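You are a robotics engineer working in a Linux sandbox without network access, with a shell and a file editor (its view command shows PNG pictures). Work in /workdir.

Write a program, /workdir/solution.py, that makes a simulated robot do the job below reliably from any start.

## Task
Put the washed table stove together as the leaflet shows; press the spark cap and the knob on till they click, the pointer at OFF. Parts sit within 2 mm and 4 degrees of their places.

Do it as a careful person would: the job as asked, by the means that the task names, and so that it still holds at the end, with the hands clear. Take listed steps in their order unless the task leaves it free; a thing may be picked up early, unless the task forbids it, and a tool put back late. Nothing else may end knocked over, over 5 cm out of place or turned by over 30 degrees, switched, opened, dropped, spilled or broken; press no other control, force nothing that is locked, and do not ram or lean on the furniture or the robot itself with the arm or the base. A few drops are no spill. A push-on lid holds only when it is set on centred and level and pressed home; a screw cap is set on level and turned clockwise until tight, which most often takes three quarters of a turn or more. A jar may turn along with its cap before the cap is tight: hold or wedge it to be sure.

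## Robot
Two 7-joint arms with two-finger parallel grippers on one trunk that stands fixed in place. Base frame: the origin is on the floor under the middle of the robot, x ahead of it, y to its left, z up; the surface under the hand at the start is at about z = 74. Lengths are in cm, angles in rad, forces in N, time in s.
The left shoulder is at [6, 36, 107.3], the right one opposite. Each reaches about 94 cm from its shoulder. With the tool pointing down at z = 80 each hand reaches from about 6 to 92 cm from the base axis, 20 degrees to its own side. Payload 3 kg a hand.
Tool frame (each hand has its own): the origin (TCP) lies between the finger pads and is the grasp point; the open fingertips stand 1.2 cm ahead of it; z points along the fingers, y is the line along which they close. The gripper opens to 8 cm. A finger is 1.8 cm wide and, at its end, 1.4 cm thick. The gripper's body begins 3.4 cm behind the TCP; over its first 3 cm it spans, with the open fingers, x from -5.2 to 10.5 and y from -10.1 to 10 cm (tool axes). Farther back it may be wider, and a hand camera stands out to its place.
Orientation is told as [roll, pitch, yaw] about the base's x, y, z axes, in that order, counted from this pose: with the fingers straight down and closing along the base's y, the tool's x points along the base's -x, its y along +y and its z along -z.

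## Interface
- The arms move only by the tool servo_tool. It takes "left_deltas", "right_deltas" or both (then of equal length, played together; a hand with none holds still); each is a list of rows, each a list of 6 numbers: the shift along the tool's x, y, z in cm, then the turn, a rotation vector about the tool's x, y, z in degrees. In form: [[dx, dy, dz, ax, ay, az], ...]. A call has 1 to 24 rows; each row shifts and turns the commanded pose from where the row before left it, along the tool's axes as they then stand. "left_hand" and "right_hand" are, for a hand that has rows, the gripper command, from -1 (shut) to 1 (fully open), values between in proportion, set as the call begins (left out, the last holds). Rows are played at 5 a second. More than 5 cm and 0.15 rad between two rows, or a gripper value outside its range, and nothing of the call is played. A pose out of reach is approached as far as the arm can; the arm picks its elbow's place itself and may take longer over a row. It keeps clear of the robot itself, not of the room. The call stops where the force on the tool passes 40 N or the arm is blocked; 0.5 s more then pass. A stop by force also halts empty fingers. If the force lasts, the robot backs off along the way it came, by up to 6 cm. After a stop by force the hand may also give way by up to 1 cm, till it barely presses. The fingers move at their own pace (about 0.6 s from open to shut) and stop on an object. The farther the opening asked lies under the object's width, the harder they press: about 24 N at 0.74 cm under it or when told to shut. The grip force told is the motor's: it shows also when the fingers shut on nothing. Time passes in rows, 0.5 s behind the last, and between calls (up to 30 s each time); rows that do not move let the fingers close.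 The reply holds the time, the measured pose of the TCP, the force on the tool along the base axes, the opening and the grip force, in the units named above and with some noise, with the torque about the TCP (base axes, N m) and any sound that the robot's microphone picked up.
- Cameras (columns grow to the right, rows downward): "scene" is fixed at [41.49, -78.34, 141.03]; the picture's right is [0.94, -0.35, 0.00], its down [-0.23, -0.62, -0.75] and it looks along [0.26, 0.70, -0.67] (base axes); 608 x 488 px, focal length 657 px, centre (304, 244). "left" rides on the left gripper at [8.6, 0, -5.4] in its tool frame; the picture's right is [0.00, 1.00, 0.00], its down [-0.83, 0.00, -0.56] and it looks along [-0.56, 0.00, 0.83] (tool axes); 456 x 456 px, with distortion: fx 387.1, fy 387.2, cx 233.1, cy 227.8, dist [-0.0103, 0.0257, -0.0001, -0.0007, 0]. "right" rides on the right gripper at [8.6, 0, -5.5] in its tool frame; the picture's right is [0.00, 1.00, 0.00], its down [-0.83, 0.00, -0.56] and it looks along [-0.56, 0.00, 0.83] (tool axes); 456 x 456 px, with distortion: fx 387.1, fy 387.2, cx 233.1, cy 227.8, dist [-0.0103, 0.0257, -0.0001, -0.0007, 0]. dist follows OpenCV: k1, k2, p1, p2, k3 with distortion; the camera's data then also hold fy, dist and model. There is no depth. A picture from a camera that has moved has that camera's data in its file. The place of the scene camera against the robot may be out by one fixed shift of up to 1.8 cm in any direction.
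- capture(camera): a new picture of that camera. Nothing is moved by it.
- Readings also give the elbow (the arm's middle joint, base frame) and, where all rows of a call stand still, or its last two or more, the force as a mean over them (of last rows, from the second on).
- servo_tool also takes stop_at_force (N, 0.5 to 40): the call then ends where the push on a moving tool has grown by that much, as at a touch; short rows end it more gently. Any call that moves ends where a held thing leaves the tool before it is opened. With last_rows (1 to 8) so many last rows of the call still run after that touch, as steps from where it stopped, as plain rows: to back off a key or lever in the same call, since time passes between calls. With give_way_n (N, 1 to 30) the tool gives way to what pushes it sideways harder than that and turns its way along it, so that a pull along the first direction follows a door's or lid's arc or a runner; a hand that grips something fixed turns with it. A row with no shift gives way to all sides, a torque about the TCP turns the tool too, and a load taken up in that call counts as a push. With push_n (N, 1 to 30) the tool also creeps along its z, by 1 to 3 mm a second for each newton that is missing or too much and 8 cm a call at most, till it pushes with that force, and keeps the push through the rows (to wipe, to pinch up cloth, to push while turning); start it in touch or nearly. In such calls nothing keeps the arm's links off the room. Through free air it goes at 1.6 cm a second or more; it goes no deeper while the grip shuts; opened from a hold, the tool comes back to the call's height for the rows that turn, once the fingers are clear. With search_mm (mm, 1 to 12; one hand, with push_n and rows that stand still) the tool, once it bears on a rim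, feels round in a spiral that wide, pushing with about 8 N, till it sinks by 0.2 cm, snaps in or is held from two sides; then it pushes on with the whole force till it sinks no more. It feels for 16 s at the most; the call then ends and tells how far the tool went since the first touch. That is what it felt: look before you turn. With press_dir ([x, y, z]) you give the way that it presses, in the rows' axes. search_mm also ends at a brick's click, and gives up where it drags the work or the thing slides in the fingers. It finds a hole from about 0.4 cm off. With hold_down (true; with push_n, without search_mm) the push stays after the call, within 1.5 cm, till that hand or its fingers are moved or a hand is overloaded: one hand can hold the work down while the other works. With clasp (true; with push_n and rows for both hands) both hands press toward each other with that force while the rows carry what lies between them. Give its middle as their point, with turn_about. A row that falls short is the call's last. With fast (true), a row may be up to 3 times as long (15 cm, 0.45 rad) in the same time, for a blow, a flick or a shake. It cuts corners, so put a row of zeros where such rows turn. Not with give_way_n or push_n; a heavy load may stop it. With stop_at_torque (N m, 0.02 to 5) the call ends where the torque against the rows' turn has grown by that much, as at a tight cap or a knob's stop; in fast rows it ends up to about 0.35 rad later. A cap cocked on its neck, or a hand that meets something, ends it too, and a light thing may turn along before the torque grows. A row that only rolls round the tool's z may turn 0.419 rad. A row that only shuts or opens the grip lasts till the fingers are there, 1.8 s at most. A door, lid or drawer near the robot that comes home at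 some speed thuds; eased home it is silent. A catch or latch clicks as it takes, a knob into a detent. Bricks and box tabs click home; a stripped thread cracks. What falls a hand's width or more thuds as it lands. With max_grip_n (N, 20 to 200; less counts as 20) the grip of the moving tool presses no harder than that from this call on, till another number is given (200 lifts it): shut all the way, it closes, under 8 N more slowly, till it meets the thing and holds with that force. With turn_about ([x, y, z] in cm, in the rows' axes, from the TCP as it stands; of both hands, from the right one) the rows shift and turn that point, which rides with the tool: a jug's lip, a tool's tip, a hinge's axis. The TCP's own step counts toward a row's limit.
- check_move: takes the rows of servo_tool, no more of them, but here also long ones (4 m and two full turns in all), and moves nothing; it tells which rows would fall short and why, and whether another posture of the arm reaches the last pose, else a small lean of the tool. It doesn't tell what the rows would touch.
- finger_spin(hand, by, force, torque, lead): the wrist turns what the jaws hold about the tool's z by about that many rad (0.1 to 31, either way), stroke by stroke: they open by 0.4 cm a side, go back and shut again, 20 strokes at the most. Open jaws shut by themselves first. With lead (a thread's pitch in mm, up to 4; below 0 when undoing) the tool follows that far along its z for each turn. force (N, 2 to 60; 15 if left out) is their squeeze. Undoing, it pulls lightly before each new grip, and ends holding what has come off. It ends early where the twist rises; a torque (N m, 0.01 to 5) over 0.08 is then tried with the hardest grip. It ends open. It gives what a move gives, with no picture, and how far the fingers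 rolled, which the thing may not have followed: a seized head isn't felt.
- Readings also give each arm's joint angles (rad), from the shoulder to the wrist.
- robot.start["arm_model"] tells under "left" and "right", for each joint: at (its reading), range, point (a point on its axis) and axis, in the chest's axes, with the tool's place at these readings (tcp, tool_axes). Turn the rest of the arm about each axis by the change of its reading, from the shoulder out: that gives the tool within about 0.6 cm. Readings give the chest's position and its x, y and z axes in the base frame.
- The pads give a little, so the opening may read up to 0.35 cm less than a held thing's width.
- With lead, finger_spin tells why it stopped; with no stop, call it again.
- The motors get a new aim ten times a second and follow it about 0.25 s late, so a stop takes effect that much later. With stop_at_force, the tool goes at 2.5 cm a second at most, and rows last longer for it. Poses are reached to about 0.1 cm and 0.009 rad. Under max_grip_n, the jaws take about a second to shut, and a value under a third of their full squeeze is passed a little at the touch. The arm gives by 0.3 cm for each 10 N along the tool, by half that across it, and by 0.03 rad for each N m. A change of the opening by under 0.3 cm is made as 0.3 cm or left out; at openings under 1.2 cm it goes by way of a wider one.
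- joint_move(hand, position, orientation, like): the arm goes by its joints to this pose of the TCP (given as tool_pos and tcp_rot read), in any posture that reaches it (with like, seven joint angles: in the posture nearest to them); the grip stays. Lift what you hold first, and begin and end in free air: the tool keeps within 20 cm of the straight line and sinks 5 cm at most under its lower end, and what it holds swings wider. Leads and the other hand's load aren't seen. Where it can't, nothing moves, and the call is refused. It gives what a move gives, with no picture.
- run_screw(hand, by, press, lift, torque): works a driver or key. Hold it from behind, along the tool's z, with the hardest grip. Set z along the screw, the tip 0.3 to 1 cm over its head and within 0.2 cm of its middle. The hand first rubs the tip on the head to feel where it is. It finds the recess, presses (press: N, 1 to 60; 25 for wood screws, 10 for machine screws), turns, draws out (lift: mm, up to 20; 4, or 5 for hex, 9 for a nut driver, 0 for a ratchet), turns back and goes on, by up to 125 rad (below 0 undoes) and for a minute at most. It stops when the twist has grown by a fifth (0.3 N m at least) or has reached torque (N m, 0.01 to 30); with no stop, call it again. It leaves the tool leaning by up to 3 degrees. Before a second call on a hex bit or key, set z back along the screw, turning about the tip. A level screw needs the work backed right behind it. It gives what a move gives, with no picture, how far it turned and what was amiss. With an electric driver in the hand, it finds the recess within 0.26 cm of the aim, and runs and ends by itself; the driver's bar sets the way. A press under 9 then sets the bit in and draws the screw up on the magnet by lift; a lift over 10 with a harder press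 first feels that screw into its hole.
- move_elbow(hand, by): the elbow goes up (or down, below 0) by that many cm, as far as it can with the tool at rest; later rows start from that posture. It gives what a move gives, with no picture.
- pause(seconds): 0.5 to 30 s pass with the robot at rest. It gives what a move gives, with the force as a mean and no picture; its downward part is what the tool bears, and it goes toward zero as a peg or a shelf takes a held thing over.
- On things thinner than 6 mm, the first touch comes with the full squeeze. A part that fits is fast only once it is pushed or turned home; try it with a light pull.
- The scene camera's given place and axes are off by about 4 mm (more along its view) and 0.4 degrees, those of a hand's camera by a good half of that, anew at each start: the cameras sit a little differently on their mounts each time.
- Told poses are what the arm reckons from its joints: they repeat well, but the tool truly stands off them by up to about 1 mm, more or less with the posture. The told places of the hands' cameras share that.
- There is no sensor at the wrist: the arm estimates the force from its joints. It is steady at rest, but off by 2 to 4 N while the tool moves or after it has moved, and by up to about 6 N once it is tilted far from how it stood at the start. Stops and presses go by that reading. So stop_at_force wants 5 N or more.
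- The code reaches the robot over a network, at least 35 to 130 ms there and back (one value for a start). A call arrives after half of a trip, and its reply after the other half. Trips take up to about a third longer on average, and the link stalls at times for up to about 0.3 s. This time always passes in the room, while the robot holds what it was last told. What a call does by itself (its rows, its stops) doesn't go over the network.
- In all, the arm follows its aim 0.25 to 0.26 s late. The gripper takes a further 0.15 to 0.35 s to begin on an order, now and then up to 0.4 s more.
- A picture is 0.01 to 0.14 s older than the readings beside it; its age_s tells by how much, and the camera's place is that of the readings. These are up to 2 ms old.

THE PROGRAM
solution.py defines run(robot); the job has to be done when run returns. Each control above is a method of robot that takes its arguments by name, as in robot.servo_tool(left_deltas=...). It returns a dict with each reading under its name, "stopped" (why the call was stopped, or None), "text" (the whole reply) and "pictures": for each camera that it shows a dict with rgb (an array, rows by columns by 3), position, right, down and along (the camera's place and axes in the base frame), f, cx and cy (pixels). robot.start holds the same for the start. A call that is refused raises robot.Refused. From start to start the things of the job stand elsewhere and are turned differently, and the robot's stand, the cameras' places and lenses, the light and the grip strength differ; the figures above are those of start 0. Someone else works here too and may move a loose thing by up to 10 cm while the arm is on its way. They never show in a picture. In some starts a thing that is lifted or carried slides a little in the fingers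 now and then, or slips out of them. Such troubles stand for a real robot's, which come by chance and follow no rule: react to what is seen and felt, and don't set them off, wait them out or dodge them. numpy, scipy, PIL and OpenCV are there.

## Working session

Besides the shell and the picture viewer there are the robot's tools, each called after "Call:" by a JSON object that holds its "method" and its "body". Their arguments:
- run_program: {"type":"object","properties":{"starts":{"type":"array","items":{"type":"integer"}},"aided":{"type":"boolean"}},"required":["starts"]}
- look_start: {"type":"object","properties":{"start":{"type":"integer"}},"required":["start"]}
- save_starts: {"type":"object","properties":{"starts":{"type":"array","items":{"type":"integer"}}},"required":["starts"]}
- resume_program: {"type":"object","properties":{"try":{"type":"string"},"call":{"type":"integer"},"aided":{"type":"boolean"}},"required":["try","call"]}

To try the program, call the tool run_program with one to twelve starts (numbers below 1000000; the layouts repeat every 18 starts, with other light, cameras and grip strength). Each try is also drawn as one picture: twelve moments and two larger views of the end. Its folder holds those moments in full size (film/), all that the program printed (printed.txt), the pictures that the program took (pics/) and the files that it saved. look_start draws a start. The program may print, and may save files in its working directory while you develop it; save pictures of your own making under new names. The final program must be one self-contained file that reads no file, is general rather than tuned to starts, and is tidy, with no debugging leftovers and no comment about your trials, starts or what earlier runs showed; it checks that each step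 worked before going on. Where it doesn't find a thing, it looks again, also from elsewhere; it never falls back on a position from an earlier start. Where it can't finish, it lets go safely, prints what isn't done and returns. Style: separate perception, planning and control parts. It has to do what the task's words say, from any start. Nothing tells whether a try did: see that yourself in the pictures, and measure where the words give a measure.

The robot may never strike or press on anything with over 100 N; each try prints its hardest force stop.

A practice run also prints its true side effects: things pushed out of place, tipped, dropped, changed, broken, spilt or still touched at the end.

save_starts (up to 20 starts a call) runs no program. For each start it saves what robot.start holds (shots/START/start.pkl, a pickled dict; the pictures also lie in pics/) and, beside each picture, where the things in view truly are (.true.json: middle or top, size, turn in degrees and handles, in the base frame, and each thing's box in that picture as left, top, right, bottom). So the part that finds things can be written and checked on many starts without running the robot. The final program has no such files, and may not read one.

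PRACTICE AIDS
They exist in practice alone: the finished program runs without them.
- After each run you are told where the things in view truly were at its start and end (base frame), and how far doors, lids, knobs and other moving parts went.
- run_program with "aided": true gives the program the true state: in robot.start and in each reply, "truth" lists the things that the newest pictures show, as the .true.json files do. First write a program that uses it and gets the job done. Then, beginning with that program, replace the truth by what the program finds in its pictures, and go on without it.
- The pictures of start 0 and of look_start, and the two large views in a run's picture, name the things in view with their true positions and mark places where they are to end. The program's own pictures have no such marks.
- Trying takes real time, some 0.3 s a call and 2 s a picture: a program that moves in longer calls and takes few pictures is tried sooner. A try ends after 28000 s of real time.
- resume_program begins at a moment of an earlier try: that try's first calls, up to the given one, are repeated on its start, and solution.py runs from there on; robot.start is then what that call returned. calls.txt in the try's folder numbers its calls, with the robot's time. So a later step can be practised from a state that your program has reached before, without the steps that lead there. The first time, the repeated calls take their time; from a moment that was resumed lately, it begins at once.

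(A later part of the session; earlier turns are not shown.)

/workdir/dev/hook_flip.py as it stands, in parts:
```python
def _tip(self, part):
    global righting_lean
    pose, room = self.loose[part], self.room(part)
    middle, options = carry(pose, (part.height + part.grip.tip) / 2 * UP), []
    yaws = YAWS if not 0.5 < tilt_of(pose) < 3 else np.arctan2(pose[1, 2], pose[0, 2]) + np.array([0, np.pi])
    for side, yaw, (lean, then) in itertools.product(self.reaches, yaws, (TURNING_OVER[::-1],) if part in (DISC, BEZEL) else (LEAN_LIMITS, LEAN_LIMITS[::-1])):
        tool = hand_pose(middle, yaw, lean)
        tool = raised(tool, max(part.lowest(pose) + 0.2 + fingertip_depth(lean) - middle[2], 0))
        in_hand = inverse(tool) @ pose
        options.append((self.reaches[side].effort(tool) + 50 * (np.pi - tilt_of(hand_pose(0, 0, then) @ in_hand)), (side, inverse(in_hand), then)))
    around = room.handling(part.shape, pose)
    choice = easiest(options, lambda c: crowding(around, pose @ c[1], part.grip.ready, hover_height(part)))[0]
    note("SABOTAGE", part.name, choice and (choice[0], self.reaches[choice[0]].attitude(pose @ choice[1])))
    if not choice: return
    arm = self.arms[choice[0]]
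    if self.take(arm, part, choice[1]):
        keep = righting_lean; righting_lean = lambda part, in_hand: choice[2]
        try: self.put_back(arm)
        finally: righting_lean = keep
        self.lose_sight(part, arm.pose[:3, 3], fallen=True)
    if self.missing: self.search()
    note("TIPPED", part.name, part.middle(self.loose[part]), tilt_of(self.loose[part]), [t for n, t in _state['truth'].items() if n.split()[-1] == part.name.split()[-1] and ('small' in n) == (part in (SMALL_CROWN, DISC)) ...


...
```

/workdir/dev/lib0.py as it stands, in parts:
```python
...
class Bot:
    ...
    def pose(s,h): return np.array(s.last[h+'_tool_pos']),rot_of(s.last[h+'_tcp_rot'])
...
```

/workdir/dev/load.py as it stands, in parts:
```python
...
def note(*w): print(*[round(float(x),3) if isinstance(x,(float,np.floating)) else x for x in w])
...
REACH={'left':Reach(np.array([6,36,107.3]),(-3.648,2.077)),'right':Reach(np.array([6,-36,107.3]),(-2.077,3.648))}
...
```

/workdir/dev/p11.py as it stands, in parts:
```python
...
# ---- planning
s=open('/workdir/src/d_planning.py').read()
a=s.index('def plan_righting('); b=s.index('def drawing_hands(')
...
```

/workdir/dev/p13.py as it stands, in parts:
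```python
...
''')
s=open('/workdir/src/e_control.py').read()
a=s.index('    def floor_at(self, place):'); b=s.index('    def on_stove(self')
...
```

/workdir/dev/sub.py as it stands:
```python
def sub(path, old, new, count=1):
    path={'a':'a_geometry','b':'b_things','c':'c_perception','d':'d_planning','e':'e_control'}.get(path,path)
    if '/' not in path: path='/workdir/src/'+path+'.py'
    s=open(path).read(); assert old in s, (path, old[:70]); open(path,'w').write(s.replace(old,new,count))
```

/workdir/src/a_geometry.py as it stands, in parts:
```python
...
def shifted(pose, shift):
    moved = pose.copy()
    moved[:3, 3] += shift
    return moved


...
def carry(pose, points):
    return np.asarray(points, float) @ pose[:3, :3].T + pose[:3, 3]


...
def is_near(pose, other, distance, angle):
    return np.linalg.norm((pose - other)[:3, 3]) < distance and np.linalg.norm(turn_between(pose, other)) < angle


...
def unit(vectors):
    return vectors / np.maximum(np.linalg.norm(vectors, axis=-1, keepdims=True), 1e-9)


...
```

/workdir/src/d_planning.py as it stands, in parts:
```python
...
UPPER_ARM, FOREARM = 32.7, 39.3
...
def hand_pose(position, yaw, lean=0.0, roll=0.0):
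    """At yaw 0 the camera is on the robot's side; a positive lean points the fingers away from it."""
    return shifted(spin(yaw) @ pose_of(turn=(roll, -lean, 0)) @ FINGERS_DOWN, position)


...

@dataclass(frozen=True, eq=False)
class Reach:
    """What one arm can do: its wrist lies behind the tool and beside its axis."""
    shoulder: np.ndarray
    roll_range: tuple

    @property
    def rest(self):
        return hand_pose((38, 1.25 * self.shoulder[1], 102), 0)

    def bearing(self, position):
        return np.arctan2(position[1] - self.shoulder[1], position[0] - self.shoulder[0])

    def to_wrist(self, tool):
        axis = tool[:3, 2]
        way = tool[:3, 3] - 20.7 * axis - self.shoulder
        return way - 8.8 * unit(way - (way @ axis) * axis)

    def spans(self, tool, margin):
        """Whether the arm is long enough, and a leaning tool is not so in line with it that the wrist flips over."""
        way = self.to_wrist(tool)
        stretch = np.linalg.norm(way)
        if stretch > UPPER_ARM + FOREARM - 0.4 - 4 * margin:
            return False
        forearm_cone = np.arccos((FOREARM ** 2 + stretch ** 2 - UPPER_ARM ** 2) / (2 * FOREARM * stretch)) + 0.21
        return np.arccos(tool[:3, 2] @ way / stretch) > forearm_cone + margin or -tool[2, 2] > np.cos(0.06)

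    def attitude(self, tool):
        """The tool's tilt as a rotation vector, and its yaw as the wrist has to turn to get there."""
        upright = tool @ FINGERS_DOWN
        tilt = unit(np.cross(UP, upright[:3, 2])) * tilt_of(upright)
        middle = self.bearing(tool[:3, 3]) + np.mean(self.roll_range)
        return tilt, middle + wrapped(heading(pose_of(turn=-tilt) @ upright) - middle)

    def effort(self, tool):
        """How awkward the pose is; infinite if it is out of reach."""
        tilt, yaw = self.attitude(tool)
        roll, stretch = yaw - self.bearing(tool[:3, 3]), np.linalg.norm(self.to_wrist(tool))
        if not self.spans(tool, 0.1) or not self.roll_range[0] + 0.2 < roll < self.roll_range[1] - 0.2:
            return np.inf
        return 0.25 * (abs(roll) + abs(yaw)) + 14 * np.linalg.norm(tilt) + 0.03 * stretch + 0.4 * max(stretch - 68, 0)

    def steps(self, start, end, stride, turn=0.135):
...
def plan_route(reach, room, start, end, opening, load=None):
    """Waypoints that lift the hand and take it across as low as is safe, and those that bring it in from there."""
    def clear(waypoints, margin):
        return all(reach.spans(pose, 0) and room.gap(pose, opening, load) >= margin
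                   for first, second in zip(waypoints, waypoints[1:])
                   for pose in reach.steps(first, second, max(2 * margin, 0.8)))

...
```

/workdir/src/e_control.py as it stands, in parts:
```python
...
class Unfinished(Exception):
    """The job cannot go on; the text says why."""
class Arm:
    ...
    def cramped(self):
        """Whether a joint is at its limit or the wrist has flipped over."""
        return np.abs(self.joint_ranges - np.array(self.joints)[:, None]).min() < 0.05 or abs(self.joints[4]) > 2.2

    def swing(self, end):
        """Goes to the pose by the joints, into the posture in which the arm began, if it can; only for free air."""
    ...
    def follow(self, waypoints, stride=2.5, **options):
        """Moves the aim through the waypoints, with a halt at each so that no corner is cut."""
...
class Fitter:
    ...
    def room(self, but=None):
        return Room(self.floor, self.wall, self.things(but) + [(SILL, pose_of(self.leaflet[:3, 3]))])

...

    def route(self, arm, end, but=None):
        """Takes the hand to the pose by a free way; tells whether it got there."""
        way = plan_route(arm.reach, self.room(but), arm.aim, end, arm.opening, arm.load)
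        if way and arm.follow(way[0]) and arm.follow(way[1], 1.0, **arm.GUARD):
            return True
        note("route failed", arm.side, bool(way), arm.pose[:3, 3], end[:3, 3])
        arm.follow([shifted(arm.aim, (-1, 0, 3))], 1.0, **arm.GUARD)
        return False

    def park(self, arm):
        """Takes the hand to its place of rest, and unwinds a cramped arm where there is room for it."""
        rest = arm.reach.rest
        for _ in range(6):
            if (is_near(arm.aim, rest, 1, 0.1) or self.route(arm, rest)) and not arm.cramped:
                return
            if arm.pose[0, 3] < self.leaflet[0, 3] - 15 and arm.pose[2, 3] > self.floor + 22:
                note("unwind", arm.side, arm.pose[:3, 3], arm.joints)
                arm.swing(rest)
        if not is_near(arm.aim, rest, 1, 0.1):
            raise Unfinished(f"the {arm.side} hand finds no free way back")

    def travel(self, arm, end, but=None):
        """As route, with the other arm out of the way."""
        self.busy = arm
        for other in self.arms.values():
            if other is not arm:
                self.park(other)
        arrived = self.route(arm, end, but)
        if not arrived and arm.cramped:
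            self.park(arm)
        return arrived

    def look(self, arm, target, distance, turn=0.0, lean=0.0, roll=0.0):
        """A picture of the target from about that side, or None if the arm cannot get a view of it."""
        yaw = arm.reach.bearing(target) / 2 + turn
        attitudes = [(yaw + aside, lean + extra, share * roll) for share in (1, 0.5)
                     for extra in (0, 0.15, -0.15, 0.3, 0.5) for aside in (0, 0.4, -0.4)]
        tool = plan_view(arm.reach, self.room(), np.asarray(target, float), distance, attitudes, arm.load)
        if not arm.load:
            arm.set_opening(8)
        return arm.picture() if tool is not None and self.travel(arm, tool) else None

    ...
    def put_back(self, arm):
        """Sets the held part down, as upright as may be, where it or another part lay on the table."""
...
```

View /workdir/runs/031_start82/film.png

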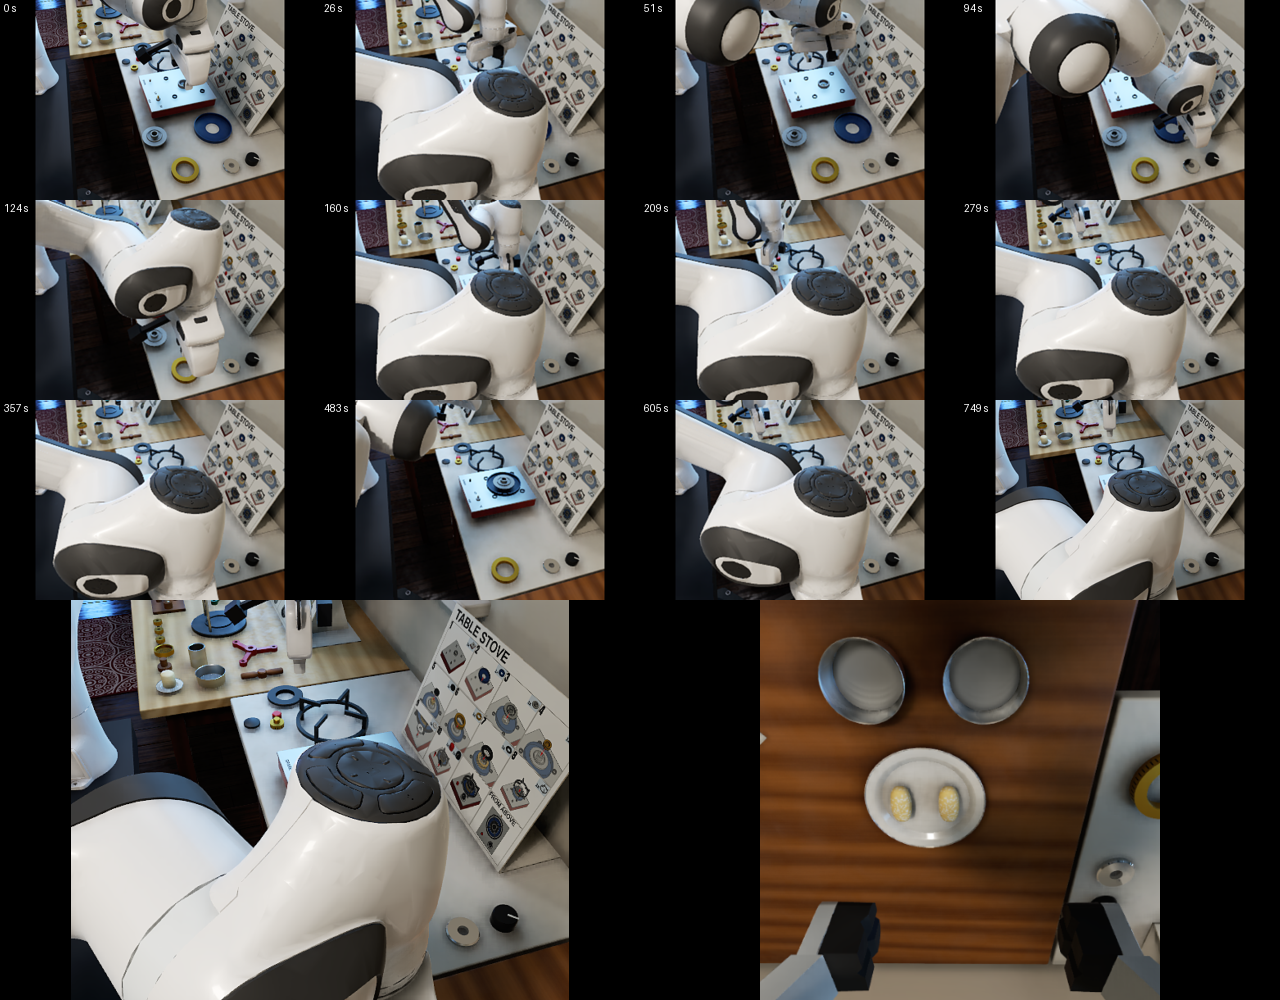

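```bash
cd /workdir/dev && cat > p15.py <<'E'
from sub import sub
s=open('/workdir/src/d_planning.py').read()
a=s.index('@dataclass(frozen=True, eq=False)\nclass Reach'); b=s.index('    def attitude(self, tool)')
s=s[:a]+'''class Reach:
    """What one arm can do: its wrist lies behind the tool and beside its axis."""

    def __init__(self, shoulder, roll_range):
        self.shoulder, self.roll_range = shoulder, roll_range
        self.rest = hand_pose((38, 1.25 * shoulder[1], 102), 0)
        self.missed = []  # poses that it set out for and did not get to

    def bearing(self, position):
        return np.arctan2(position[1] - self.shoulder[1], position[0] - self.shoulder[0])

    def to_wrist(self, tool):
        axis = tool[:3, 2]
        way = tool[:3, 3] - 20.7 * axis - self.shoulder
        return way - 8.8 * unit(way - (way @ axis) * axis)

    def allows(self, tool, care):
        """Whether the arm spans the pose, clear of the other arm at rest, and without its wrist flipping over."""
        way = self.to_wrist(tool)
        stretch = np.linalg.norm(way)
        from_other = carry(tool, [(0, 0, 0), (0, 0, -25)])[:, :2] - self.rest[:2, 3] * (1, -1)
        if not 22 + care < stretch < 71.6 - 0.4 * care or np.hypot(*from_other.T).min() < 23 + care:
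            return False
        in_line = np.arccos((FOREARM ** 2 + stretch ** 2 - UPPER_ARM ** 2) / (2 * FOREARM * stretch)) + 0.21
        return np.arccos(tool[:3, 2] @ way / stretch) > in_line + 0.1 * care or -tool[2, 2] > np.cos(0.06)

'''+s[b:]
open('/workdir/src/d_planning.py','w').write(s)
sub('d','not self.spans(tool, 0.1)','not self.allows(tool, 1)')
sub('d','reach.spans(pose, 0)','reach.allows(pose, 0)')
sub('d','''        return 0.25 * (abs(roll) + abs(yaw)) + 14 * np.linalg.norm(tilt) + 0.03 * stretch + 0.4 * max(stretch - 68, 0)
''','''        return 0.25 * (abs(roll) + abs(yaw)) + 14 * np.linalg.norm(tilt) + 0.03 * stretch + 0.4 * max(stretch - 68, 0) \\
            + 10 * sum(is_near(tool, pose, 8, 0.4) for pose in self.missed)
''')
sub('e','''        """Whether a joint is at its limit or the wrist has flipped over."""
        return np.abs(self.joint_ranges - np.array(self.joints)[:, None]).min() < 0.05 or abs(self.joints[4]) > 2.2
''','''        """Whether a joint is at its limit, or the shoulder or the wrist has flipped over."""
        joints = np.array(self.joints)
        return np.abs(self.joint_ranges - joints[:, None]).min() < 0.05 or np.abs(joints[[0, 2, 4]]).max() > 2.2
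''')
s=open('/workdir/src/e_control.py').read()
a=s.index('    def route(self'); b=s.index('    def look(self')
s=s[:a]+'''    def route(self, arm, end, but=None):
        """Takes the hand to the pose by a free way; tells whether it got there."""
        load = arm.load
        way = plan_route(arm.reach, self.room(but), arm.aim, end, arm.opening, load)
        if way and arm.follow(way[0]) and arm.follow(way[1], 1.0, **arm.GUARD):
            return True
        note("route failed", arm.side, bool(way), arm.pose[:3, 3], end[:3, 3], arm.joints)
        if way and arm.load is load:
            arm.reach.missed.append(end)
        arm.follow([shifted(arm.aim, (-1, 0, 3))], 1.0, **arm.GUARD)
        return False

    def park(self, arm):
        """Takes the hand to its place of rest, and unwinds a cramped arm where there is room for it."""
        rest, cramped = arm.reach.rest, arm.cramped
        for _ in range(6):
            arrived = is_near(arm.aim, rest, 1, 0.1) or self.route(arm, rest)
            if (cramped or arm.cramped) and arm.pose[0, 3] < self.leaflet[0, 3] - 20 and arm.pose[2, 3] > self.floor + 24:
                note("unwind", arm.side, arm.pose[:3, 3], arm.joints)
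                arm.swing(rest)
            if arrived or is_near(arm.aim, rest, 1, 0.1):
                return
        raise Unfinished(f"the {arm.side} hand finds no free way back")

    def travel(self, arm, end, but=None):
        """As route, with the other arm out of the way."""
        self.busy = arm
        for other in self.arms.values():
            if other is not arm or arm.cramped:
                self.park(other)
        return self.route(arm, end, but)

'''+s[b:]
open('/workdir/src/e_control.py','w').write(s)
for f in ('hook_flip.py','hook_tip.py'):
    s=open(f).read().replace("try: self.put_back(arm)","try: arm.load and self.put_back(arm)"); open(f,'w').write(s)
E
python3 p15.py; python3 - <<'E'
from load import *
mx=[]
for d in sorted(glob.glob('/workdir/runs/02[17]*')):
    L=pickle.load(open(d+'/log.pkl','rb')); J=np.array([e['joints'] for e in L if e['joints'] is not None]); bad=[(e['call'],e['pose'][:3,3].round(0)) for e in L if not REACH[e['side']].allows(e['pose'],0.5)]
    print(os.path.basename(d),np.abs(J[:,[0,2,4]]).max(0),len(bad),bad[:2])
E
```

```text
021_start42 [2.31 2.48 0.91] 0 []
021_start47 [0.79 0.57 0.43] 3 [(293, array([ 86., -33.,  78.])), (294, array([ 86., -33.,  78.]))]
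021_start48 [0.77 0.56 0.59] 0 []
021_start49 [0.82 1.11 0.62] 0 []
021_start52 [0.71 0.96 0.66] 0 []
027_start54 [1.2  0.8  1.07] 6 [(151, array([ 57., -26.,  85.])), (152, array([ 57., -26.,  80.]))]
027_start55 [0.81 0.5  0.53] 0 []
027_start56 [2.77 2.32 0.97] 0 []
027_start57 [0.68 0.44 0.46] 0 []
027_start58 [1.1  0.84 0.68] 0 []
027_start62 [0.9  1.15 0.76] 2 [(9, array([53., 17., 88.])), (10, array([53., 17., 87.]))]
027_start63 [1.22 0.99 0.79] 0 []
027_start64 [1.33 0.84 0.7 ] 0 []
027_start68 [0.73 0.52 0.49] 0 []
027_start69 [0.79 0.5  0.44] 0 []
027_start70 [0.72 0.5  0.47] 0 []
027_start71 [0.66 0.52 0.53] 0 []
```

```bash
cd /workdir && ls && ls dev && wc -l src/*.py && cat dev/build.sh && cat dev/debug_tail.py 2>/dev/null | head -120
```

```text
dev
pics
runs
shots
solution.py
src
src_bak13
start0
build.sh
cal0.pkl
col.pkl
debug_tail.py
e1.py
e2.py
e3.py
e4.py
e5.py
e6.py
e7.py
hook_drop.py
hook_flip.py
hook_tip.py
hook_unwind.py
leaf.png
lib0.py
lib1.py
load.py
m1.png
m2.png
m3.png
mont.py
p1.py
p10.py
p11.py
p12.py
p13.py
p14.py
p15.py
p2.py
p3.py
p4.py
p5.py
p6.py
p7.py
p8.py
p9.py
s1.py
s2.sh
scenes0.png
scenes1.png
scenes2.png
sub.py
t1.py
t2.py
t3.py
t4.py
t5.py
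tab.py
u1.py
u2.py
u3.py
u4.py
u5.py
u6.py
v1.py
v2.py
v3.py
v4.py
v5.py
v6.py
v7.py
v8.py
v9.py
vis0.py
w1.py
w2.py
x1.py
y1.py
y2.py
y3.py
y4.py
y5.py
y6.py
y7.py
y8.py
y9.py
z1.py
z2.py
z3.py
z4.py
z5.py
z6.py
  202 src/a_geometry.py
  211 src/b_things.py
  578 src/c_perception.py
  333 src/d_planning.py
  640 src/e_control.py
 1964 total
#!/bin/bash
# build.sh [extra files]: development build
cd /workdir; cat src/[a-e]_*.py dev/debug_tail.py "$@" > solution.py; python3 -c "import ast;ast.parse(open('solution.py').read())"


# ---- development only
import pickle as _pickle, time as _time, traceback as _tb
np.set_printoptions(precision=3, suppress=True, linewidth=200)
_state = dict(n=0, truth={}, t=0, log=[], calls=0)
def note(*words):
    with open('notes.txt', 'a') as f:
        print(f"[{_state['t']:.0f}s c{_state['calls']} p{_state['n'] - 1}]", *[round(float(w), 3) if isinstance(w, (float, np.floating)) else w for w in words], file=f)
_picture = Arm.picture
def _saving_picture(self, data=None):
    if data is None:
        rep = self.robot.capture(camera=self.side); data = rep["pictures"][self.side]; _state['calls'] += 1
        for t in rep.get("truth", []): _state['truth'][t['name']] = t
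    p = _picture(self, data)
    ok, png = cv2.imencode('.png', data['rgb'])
    _pickle.dump(dict(data={k: v for k, v in data.items() if k != 'rgb'}, png=png, tool=p.tool, opening=self.opening, mount=self.mount_error, side=self.side, truth=dict(_state['truth'])), open(f"p{_state['n']:03d}.pkl", 'wb'))
    _state['n'] += 1
    return p
Arm.picture = _saving_picture
_read0 = Arm._read
def _read1(self, reply):
    _read0(self, reply); _state['t'] = reply['time_s']; _state['calls'] += reply is not self.robot.start
    for t in reply.get("truth", []): _state['truth'][t['name']] = t
    _state['log'].append(dict(t=reply['time_s'], call=_state['calls'], side=self.side, pose=self.pose, opening=self.opening, force=reply[self.side + '_ft_force'], grip=reply[self.side + '_grasp_force'], joints=reply.get(self.side + '_joint angles'), truth={t['name']: t for t in reply.get('truth', [])}))
    heard = [l for l in reply['text'].splitlines() if 'heard' in l]
    if reply.get('stopped') or heard: note('  reply', self.side, self.pose[:3, 3], reply[self.side + '_ft_force'], self.opening, (reply.get('stopped') or '')[:160], heard)
Arm._read = _read1
_run0 = run
def run(robot):
    try: _run0(robot)
    except Exception: print(_tb.format_exc()[-900:])
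    _pickle.dump(_state['log'], open('log.pkl', 'wb'))
```

```bash
cd /workdir && cat src/a_geometry.py src/b_things.py
```

```text
"""Puts the table stove together with two arms, guided by the hand cameras.

The file has four parts: shapes, perception, planning and control.
Lengths are in cm. A pose is a 4 x 4 matrix; a part's origin is the middle of its foot.
"""
import copy
import itertools
from dataclasses import dataclass
from functools import cached_property

import cv2
import numpy as np
from scipy.optimize import least_squares
from scipy.spatial.transform import Rotation

# ======================================================================================
# Shapes
# ======================================================================================

UP = np.array([0.0, 0.0, 1.0])
YAWS = np.arange(24) * np.pi / 12


def pose_of(position=(0, 0, 0), turn=(0, 0, 0)):
    """A pose from a position and a rotation vector or matrix."""
    pose = np.eye(4)
    turn = np.asarray(turn, float)
    pose[:3, :3] = turn if turn.ndim == 2 else cv2.Rodrigues(turn)[0]
    pose[:3, 3] = position
    return pose


def spin(angle):
    return pose_of(turn=(0, 0, angle))


def shifted(pose, shift):
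    moved = pose.copy()
    moved[:3, 3] += shift
    return moved


def raised(pose, height):
    return shifted(pose, (0, 0, height))


def nudged(pose, change):
    """The pose shifted and turned about its own origin, along its parent's axes."""
    return pose_of(pose[:3, 3] + change[:3], cv2.Rodrigues(change[3:6])[0] @ pose[:3, :3])


def inverse(pose):
    return pose_of(-pose[:3, 3] @ pose[:3, :3], pose[:3, :3].T)


def carry(pose, points):
    return np.asarray(points, float) @ pose[:3, :3].T + pose[:3, 3]


def turn_between(start, end):
    """The rotation vector, in the parent's axes, that turns one pose into the other."""
    return Rotation.from_matrix(end[:3, :3] @ start[:3, :3].T).as_rotvec()


def heading(pose):
    return np.arctan2(pose[1, 0], pose[0, 0])


def tilt_of(pose):
    return np.arccos(np.clip(pose[2, 2], -1, 1))


def is_tipped(pose):
    return tilt_of(pose) > 0.5


def is_near(pose, other, distance, angle):
    return np.linalg.norm((pose - other)[:3, 3]) < distance and np.linalg.norm(turn_between(pose, other)) < angle


def wrapped(angle, period=2 * np.pi):
    return (angle + period / 2) % period - period / 2


def unit(vectors):
    return vectors / np.maximum(np.linalg.norm(vectors, axis=-1, keepdims=True), 1e-9)


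def circle(radius, height, count):
    angles = np.arange(count) * 2 * np.pi / count
    return np.stack([radius * np.cos(angles), radius * np.sin(angles), np.full(count, height)], 1)


class Shape:
    """A rigid thing made of turned pieces and boxes, with the edges that pictures show of it."""

    def __init__(self):
        self.points, self.tangents = np.zeros((0, 3)), np.zeros((0, 3))
        self.bands = np.zeros((0, 6))  # axis x, y; then radius and height at either end
        self.columns = []
        self.boxes = []

    def _add(self, points, tangents):
        self.points = np.vstack([self.points, points])
        self.tangents = np.vstack([self.tangents, tangents])

    def turned(self, profile, edges, at=(0, 0)):
        """Adds a turned piece; edges lists the profile's corners that show as circles."""
        for index in edges:
            radius, height = profile[index]
            ring = circle(radius, height, int(24 + 12 * radius))
            self._add(ring + [*at, 0], np.cross(UP, ring) / radius)
        for low, high in zip(profile, profile[1:]):
            self.bands = np.vstack([self.bands, [*at, *low, *high]])
            if high[1] - low[1] > 0.6 and abs(high[0] - low[0]) < 0.15:
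                self.columns.append((*at, *low, *high))
        return self

    def line(self, start, end, spacing=0.35):
        start, end = np.array(start, float), np.array(end, float)
        count = max(1, int(np.linalg.norm(end - start) / spacing))
        points = start + (np.arange(count)[:, None] + 0.5) / count * (end - start)
        self._add(points, np.tile(unit(end - start), (count, 1)))
        return self

    def box(self, low, high, frame=np.eye(4), edges=""):
        """Adds a box; edges names the axes along which its edges show."""
        low, high = np.minimum(low, high), np.maximum(low, high)
        self.boxes.append((inverse(frame), low, high))
        for axis in ("xyz".index(letter) for letter in edges):
            for corner in itertools.product(*zip(low, high)):
                if corner[axis] == low[axis]:
                    end = np.where(np.arange(3) == axis, high, corner)
                    self.line(carry(frame, corner), carry(frame, end))
        return self

    @cached_property
    def skin(self):
        """Points all over the shape's surface."""
        spacing = 0.7

        def steps(start, end):
            return np.linspace(start, end, int(np.linalg.norm(end - start) / spacing) + 2)

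        points = []
        for band in self.bands:
            for radius, height in steps(band[2:4], band[4:]):
                points.append(circle(radius, height, int(7 * radius / spacing) + 1) + [*band[:2], 0])
        for frame, low, high in self.boxes:
            grid = np.stack(np.meshgrid(*map(steps, low, high)), -1).reshape(-1, 3)
            points.append(carry(inverse(frame), grid[((grid == low) | (grid == high)).any(1)]))
        return np.vstack(points)

    def hides(self, points, eye):
        """Which of the points the shape hides from the eye, all in the shape's frame."""
        rays = unit(eye - points)
        hidden = np.zeros(len(points), bool)
        with np.errstate(divide="ignore", invalid="ignore"):
            if len(self.bands):
                hidden |= self._bands_hit(points, rays)
            for frame, low, high in self.boxes:
                start, way = carry(frame, points), rays @ frame[:3, :3].T
                first, second = (low - start) / way, (high - start) / way
                enter, leave = np.minimum(first, second).max(1), np.maximum(first, second).min(1)
                hidden |= leave > np.maximum(enter, 0) + 0.03
        return hidden

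    def _bands_hit(self, points, rays):
        ax, ay, r0, z0, r1, z1 = self.bands.T
        x, y, z = points[:, :1] - ax, points[:, 1:2] - ay, points[:, 2:]
        dx, dy, dz = rays[:, :1], rays[:, 1:2], rays[:, 2:]
        flat = z0 == z1
        t = (z0 - z) / dz
        radius = np.hypot(x + t * dx, y + t * dy)
        hit = flat & (t > 0.03) & ((radius - r0) * (radius - r1) < 0)
        slope = (r1 - r0) / np.where(flat, 1, z1 - z0)
        here, growth = r0 + slope * (z - z0), slope * dz
        a, b = dx ** 2 + dy ** 2 - growth ** 2, x * dx + y * dy - here * growth
        root = np.sqrt(b ** 2 - a * (x ** 2 + y ** 2 - here ** 2))
        for t in ((-b - root) / a, (-b + root) / a):
            hit |= ~flat & (t > 0.03) & ((z + t * dz - z0) * (z + t * dz - z1) < 0)
        return hit.any(1)

    def outline(self, eye):
        """The edge points that the eye sees and their directions, in the shape's frame."""
        points, tangents = [self.points], [self.tangents]
        for x, y, r0, z0, r1, z1 in self.columns:
            towards = eye[:2] - (x, y)
            distance = np.linalg.norm(towards)
            if distance < 1.5 * r0:
                continue
            count = int((z1 - z0) / 0.2)
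            share = (np.arange(count)[:, None] + 0.5) / count
            for side in (-1, 1):
                angle = np.arctan2(towards[1], towards[0]) + side * np.arccos(r0 / distance)
                ends = np.array([[x + (r + 0.002) * np.cos(angle), y + (r + 0.002) * np.sin(angle), z]
                                 for r, z in ((r0, z0), (r1, z1))])
                points.append(ends[0] + share * (ends[1] - ends[0]))
                tangents.append(np.tile(unit(ends[1] - ends[0]), (count, 1)))
        points, tangents = np.vstack(points), np.vstack(tangents)
        seen = ~self.hides(points, eye)
        return points[seen], tangents[seen]


# The stove's frame lies on its plate under the burner, with x pointing away from the controls.
TABLE = 74.0
PLATE_HEIGHT = 5.0
PLATE = np.array([(-15.7, -10.4), (9.2, 10.4)])
WORKTOP = np.array([(-24, -44), (30, 44)])
SOCKETS = tuple(itertools.product((-5.5, 5.5), repeat=2))
SPINDLE = (-11.8, -5.2)
SPARK_STEM = (-12.0, 5.8)
OFF = np.pi


def stove_shape():
    shape = Shape().box((*PLATE[0], -PLATE_HEIGHT), (*PLATE[1], -0.02))
    for place in SOCKETS:
        shape.turned([(0.9, 0), (0.9, 0.48), (0.7, 0.48), (0.55, 0.33), (0.55, 0)], [0, 1, 3, 4], place)
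    shape.turned([(2.3, 0), (2.3, 1.04), (2.15, 1.2), (1.79, 1.2), (1.64, 1.04), (1.64, 0)], range(6))
    shape.turned([(0.8, 0), (0.8, 0.54), (0.64, 0.7), (0.28, 0.7), (0.28, 1.93), (0.2, 2.0), (0, 2.0)],
                 [0, 1, 2, 3, 5], SPINDLE)
    return shape.turned([(0.4, 0), (0.4, 1.1), (0.31, 1.2), (0, 1.2)], [0, 1, 2], SPARK_STEM)


def lies_in(area, places, margin=0.0):
    return np.all((area[0] + margin < places[..., :2]) & (places[..., :2] < area[1] - margin), axis=-1)


def floors_of(stove):
    """The heights of the table and of the plate."""
    return stove[2, 3] - PLATE_HEIGHT, stove[2, 3]


def floor_at(stove, place):
    """The height of the table or the plate at that place; None beyond the worktop."""
    place = carry(inverse(stove), place)
    return floors_of(stove)[int(lies_in(PLATE, place))] if lies_in(WORKTOP, place) else None


def support_shape():
    shape = Shape().turned([(7.39, 1.9), (8.18, 1.9), (8.18, 2.7), (7.39, 2.7), (7.39, 1.9)], range(4))
    for quarter in range(4):
        arm = spin(np.pi / 4 + quarter * np.pi / 2)
        shape.box((3.0, -0.3, 5.1), (8.2, 0.3, 6.08), arm, "xyz")
        shape.box((7.37, -0.31, 2.7), (8.2, 0.31, 5.1), arm, "z")
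        shape.turned([(0.3, 0), (0.4, 0.1), (0.4, 1.9)], [], carry(arm, (7.78, 0, 0))[:2])
    return shape


def bare_knob_shape():
    return Shape().turned([(0, 1.2), (0.36, 1.2), (0.36, 0), (2.01, 0), (1.95, 1.94), (1.79, 2.15), (0, 2.15)], [2, 3, 5])


def knob_shape():
    """Its white pointer runs along x."""
    shape = bare_knob_shape()
    for side in (-0.17, 0.17):
        shape.line((0.2, side, 2.18), (2.0, side, 2.18), 0.15).line((2.0, side, 0.52), (2.0, side, 2.18), 0.15)
    return shape.box((0.2, -0.17, 0.52), (2.0, 0.17, 2.18))


def leaflet_shape():
    """A card that leans back over its flat base; its frame lies under the middle of its front edge."""
    sheet = pose_of(turn=(0, 0.288, 0))
    shape = Shape().box((0, -21, 0), (12.9, 21, 0.2)).box((0.02, -21, 0), (0.22, 21, 30.6), sheet)
    for side in (-21, -20, -10, 0, 10, 20, 21):
        shape.line(*carry(sheet, [(0, side, 0.65), (0, side, 27.45)]), spacing=1.0)
    for height in (0.65, 10.1, 18.8, 27.45):
        shape.line(*carry(sheet, [(0, -20, height), (0, 20, height)]), spacing=1.0)
    return shape


STOVE = stove_shape()
BARE_KNOB = bare_knob_shape()
DISC_TOP = Shape().turned([(1.89, 0.62), (1.89, 1.12), (1.0, 1.19), (0, 1.22)], [1])  # all that shows in the ring
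LEAFLET = leaflet_shape()
LEAFLET_DEPTH = 12.9
# In the leaflet's frame: a window sill stands out from the wall to the left of it.
SILL = Shape().box((8.2, 0, 21), (8.9, 65, 27)).box((8.9, 0, 21), (LEAFLET_DEPTH, 65, 21.5))
FAR_EDGE = Shape().line((0, -40, 0), (0, 40, 0), spacing=0.5)
WALL_GAP = 1.6  # between the worktop's far edge and the wall


@dataclass(frozen=True)
class Grip:
    """How a part is taken. Parts wider than the jaws are held from inside, by spreading."""
    tip: float           # height of the fingertips over the part's foot
    ready: float         # the opening before it is taken
    width: float         # the opening that reads while it is held
    free: float          # the opening that lets it go
    offset: float = 0.0  # distance of the grasp from the part's axis, along the closing line
    leans: bool = True   # whether the part keeps its attitude in a leaning hand

    @property
    def inside(self):
        return self.ready < self.width

    @property
    def hold(self):
        return self.width + 1.6 if self.inside else 0.0

    def holds_at(self, opening):
        return abs(opening - self.width) < min(0.4, 0.6 * self.width)


@dataclass(frozen=True, eq=False)
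class Part:
    name: str
    shape: Shape
    radius: float
    height: float
    colour: str
    face: tuple          # radius and height of a circle on its top face
    rims: tuple          # radii and heights of the circles by which it is found
    grip: Grip
    seat: tuple          # the place of its foot in the stove's frame
    entry: float         # how far over its seat it meets what takes it
    fall: float = 0.0    # how far over its seat the fingers have to let it go
    period: float = 0.0  # the turn after which it looks the same; 0 if it is round
    clicks: bool = False
    tilts: tuple = ()    # the tilts at which it can come to lie after a fall

    @property
    def bare_shape(self):
        """Its shape without what shows how it is turned about its axis, if it is round otherwise."""
        return BARE_KNOB if self is KNOB else self.shape

    def has_tipped(self, pose):
        """Whether it has to be stood up before it can be taken as usual."""
        return bool(self.tilts) and is_tipped(pose)

    def middle(self, pose):
        return carry(pose, self.height / 2 * UP)

    def lowest(self, pose):
        """The height of its lowest point in that pose."""
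        radii, heights = self.shape.bands[:, 2:].reshape(-1, 2).T
        return pose[2, 3] + (heights * pose[2, 2] - radii * np.sin(tilt_of(pose))).min()

    def lying(self, tilt):
        """Its pose when it lies at that tilt with its middle over the origin."""
        pose = pose_of(turn=(0, tilt, 0)) @ pose_of((0, 0, -self.height / 2))
        return raised(pose, -self.lowest(pose))

    @property
    def touch(self):
        """The radius and height at which fingertips can rest on it."""
        return self.face if self.radius > 2.5 and self is not BODY else (0.0, self.height)

    @property
    def home(self):
        """Its pose in the stove's frame when it is fitted."""
        return pose_of(self.seat, (0, 0, OFF if self is KNOB else 0))


DISH = Part(
    "spill dish",
    Shape().turned([(2.38, 0), (6.58, 0), (6.58, 1.37), (6.28, 1.37), (6.28, 0.25), (2.38, 0.25), (2.38, 0)],
                   range(6)),
    6.6, 1.37, "blue", (4.3, 0.25), ((6.58, 1.37), (6.58, 0), (2.38, 0.25)),
    Grip(tip=0.6, ready=2.4, width=0.23, free=1.5, offset=6.43, leans=False), (0, 0, 0), 1.2)
BODY = Part(
    "burner body",
    Shape().turned([(1.56, 0), (1.56, 1.1), (4.18, 1.1), (4.18, 1.62), (2.69, 1.62), (2.69, 1.92), (2.54, 2.07),
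                    (2.35, 2.07), (2.35, 1.62), (1.3, 1.62), (1.3, 2.92), (0.97, 2.92), (0.85, 2.8), (0.85, 0)],
                   range(2, 13)),
    4.2, 2.92, "grey", (3.4, 1.62), ((4.18, 1.62), (2.6, 2.0), (1.3, 2.92), (0.85, 2.85)),
    Grip(tip=2.2, ready=4.5, width=2.5, free=3.6), (0, 0, 0.1), 1.1)
SMALL_CROWN = Part(
    "small crown",
    Shape().turned([(0, 0), (0.65, 0), (0.77, 0.12), (0.77, 1.0), (1.65, 1.0), (1.65, 2.0), (0.98, 2.0), (0.87, 1.9),
                    (0.87, 1.3), (0, 1.3)], [1, 3, 4, 5, 6, 7, 8]),
    1.65, 2.0, "brass", (1.3, 2.0), ((1.65, 2.0), (1.65, 1.0), (0.9, 1.95)),
    Grip(tip=0.85, ready=5.4, width=3.22, free=4.4), (0, 0, 2.0), 1.0, tilts=(np.pi / 4, np.pi / 2, np.pi))
DISC = Part(
    "flame disc",
    Shape().turned([(0, 0), (0.8, 0), (0.8, 0.62), (1.89, 0.62), (1.89, 1.12), (1.0, 1.19), (0, 1.22)], [1, 2, 3, 4]),
    1.9, 1.22, "black", (1.1, 1.2), ((1.89, 1.11), (1.89, 0.63)),
    Grip(tip=0.3, ready=5.8, width=3.69, free=4.9), (0, 0, 3.4), 0.6, tilts=(np.pi,))
LARGE_CROWN = Part(
    "large crown",
    Shape().turned([(2.78, 0), (4.18, 0), (4.18, 1.5), (2.88, 1.5), (2.78, 1.4), (2.78, 0)], range(5)),
    4.2, 1.5, "brass", (3.5, 1.5), ((4.18, 1.5), (4.18, 0), (2.82, 1.45)),
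    Grip(tip=1.0, ready=1.3, width=2.85, free=1.9, leans=False), (0, 0, 1.7), 0.1, fall=2.05)
RING = Part(
    "flame ring",
    Shape().turned([(2.38, 0), (2.7, 0), (2.7, 0.62), (4.4, 0.62), (4.4, 0.97), (2.37, 1.12), (2.38, 0)], [0, 3, 4, 5]),
    4.4, 1.12, "black", (3.3, 1.1), ((4.4, 0.97), (4.4, 0.63), (2.38, 1.12)),
    Grip(tip=0.7, ready=0.7, width=1.9, free=0.9, leans=False), (0, 0, 2.58), 0.3, fall=1.45)
SUPPORT = Part(
    "pan support", support_shape(),
    8.2, 6.08, "black", (7.8, 2.7), ((7.39, 2.7), (8.18, 2.7), (8.18, 1.9), (7.39, 1.9)),
    Grip(tip=4.9, ready=2.0, width=3.5, free=2.2), (0, 0, 0), 0.5, period=np.pi / 2)
BEZEL = Part(
    "bezel",
    Shape().turned([(0.88, 0), (2.62, 0), (2.6, 0.43), (2.4, 0.63), (0.88, 0.63), (0.88, 0)], range(5)),
    2.6, 0.63, "chrome", (1.6, 0.63), ((2.6, 0.43), (2.6, 0), (2.4, 0.63), (0.87, 0.63)),
    Grip(tip=0.14, ready=7.0, width=5.04, free=6.3), (*SPINDLE, 0), 0.7, tilts=(np.pi,))
CAP = Part(
    "spark cap",
    Shape().turned([(0, 0.9), (0.48, 0.9), (0.48, 0), (1.1, 0), (1.1, 1.4), (0.9, 1.6), (0, 1.6)], range(2, 6)),
    1.1, 1.6, "red", (0.5, 1.6), ((1.1, 1.4), (1.1, 0)),
    Grip(tip=0.6, ready=4.4, width=2.11, free=3.4), (*SPARK_STEM, 0.3), 0.9, clicks=True,
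    tilts=(np.pi / 2, np.pi))
KNOB = Part(
    "knob", knob_shape(),
    2.0, 2.15, "black", (1.2, 2.15), ((1.87, 2.05), (2.0, 0)),
    Grip(tip=0.7, ready=6.0, width=3.9, free=5.1), (*SPINDLE, 0.8), 1.2, period=2 * np.pi, clicks=True,
    tilts=(np.pi / 2, np.pi))

LEAFLET_ORDER = (DISH, BODY, SMALL_CROWN, DISC, LARGE_CROWN, RING, SUPPORT, BEZEL, CAP, KNOB)
RESTS_ON = {SMALL_CROWN: BODY, DISC: SMALL_CROWN, LARGE_CROWN: BODY, RING: LARGE_CROWN}
```

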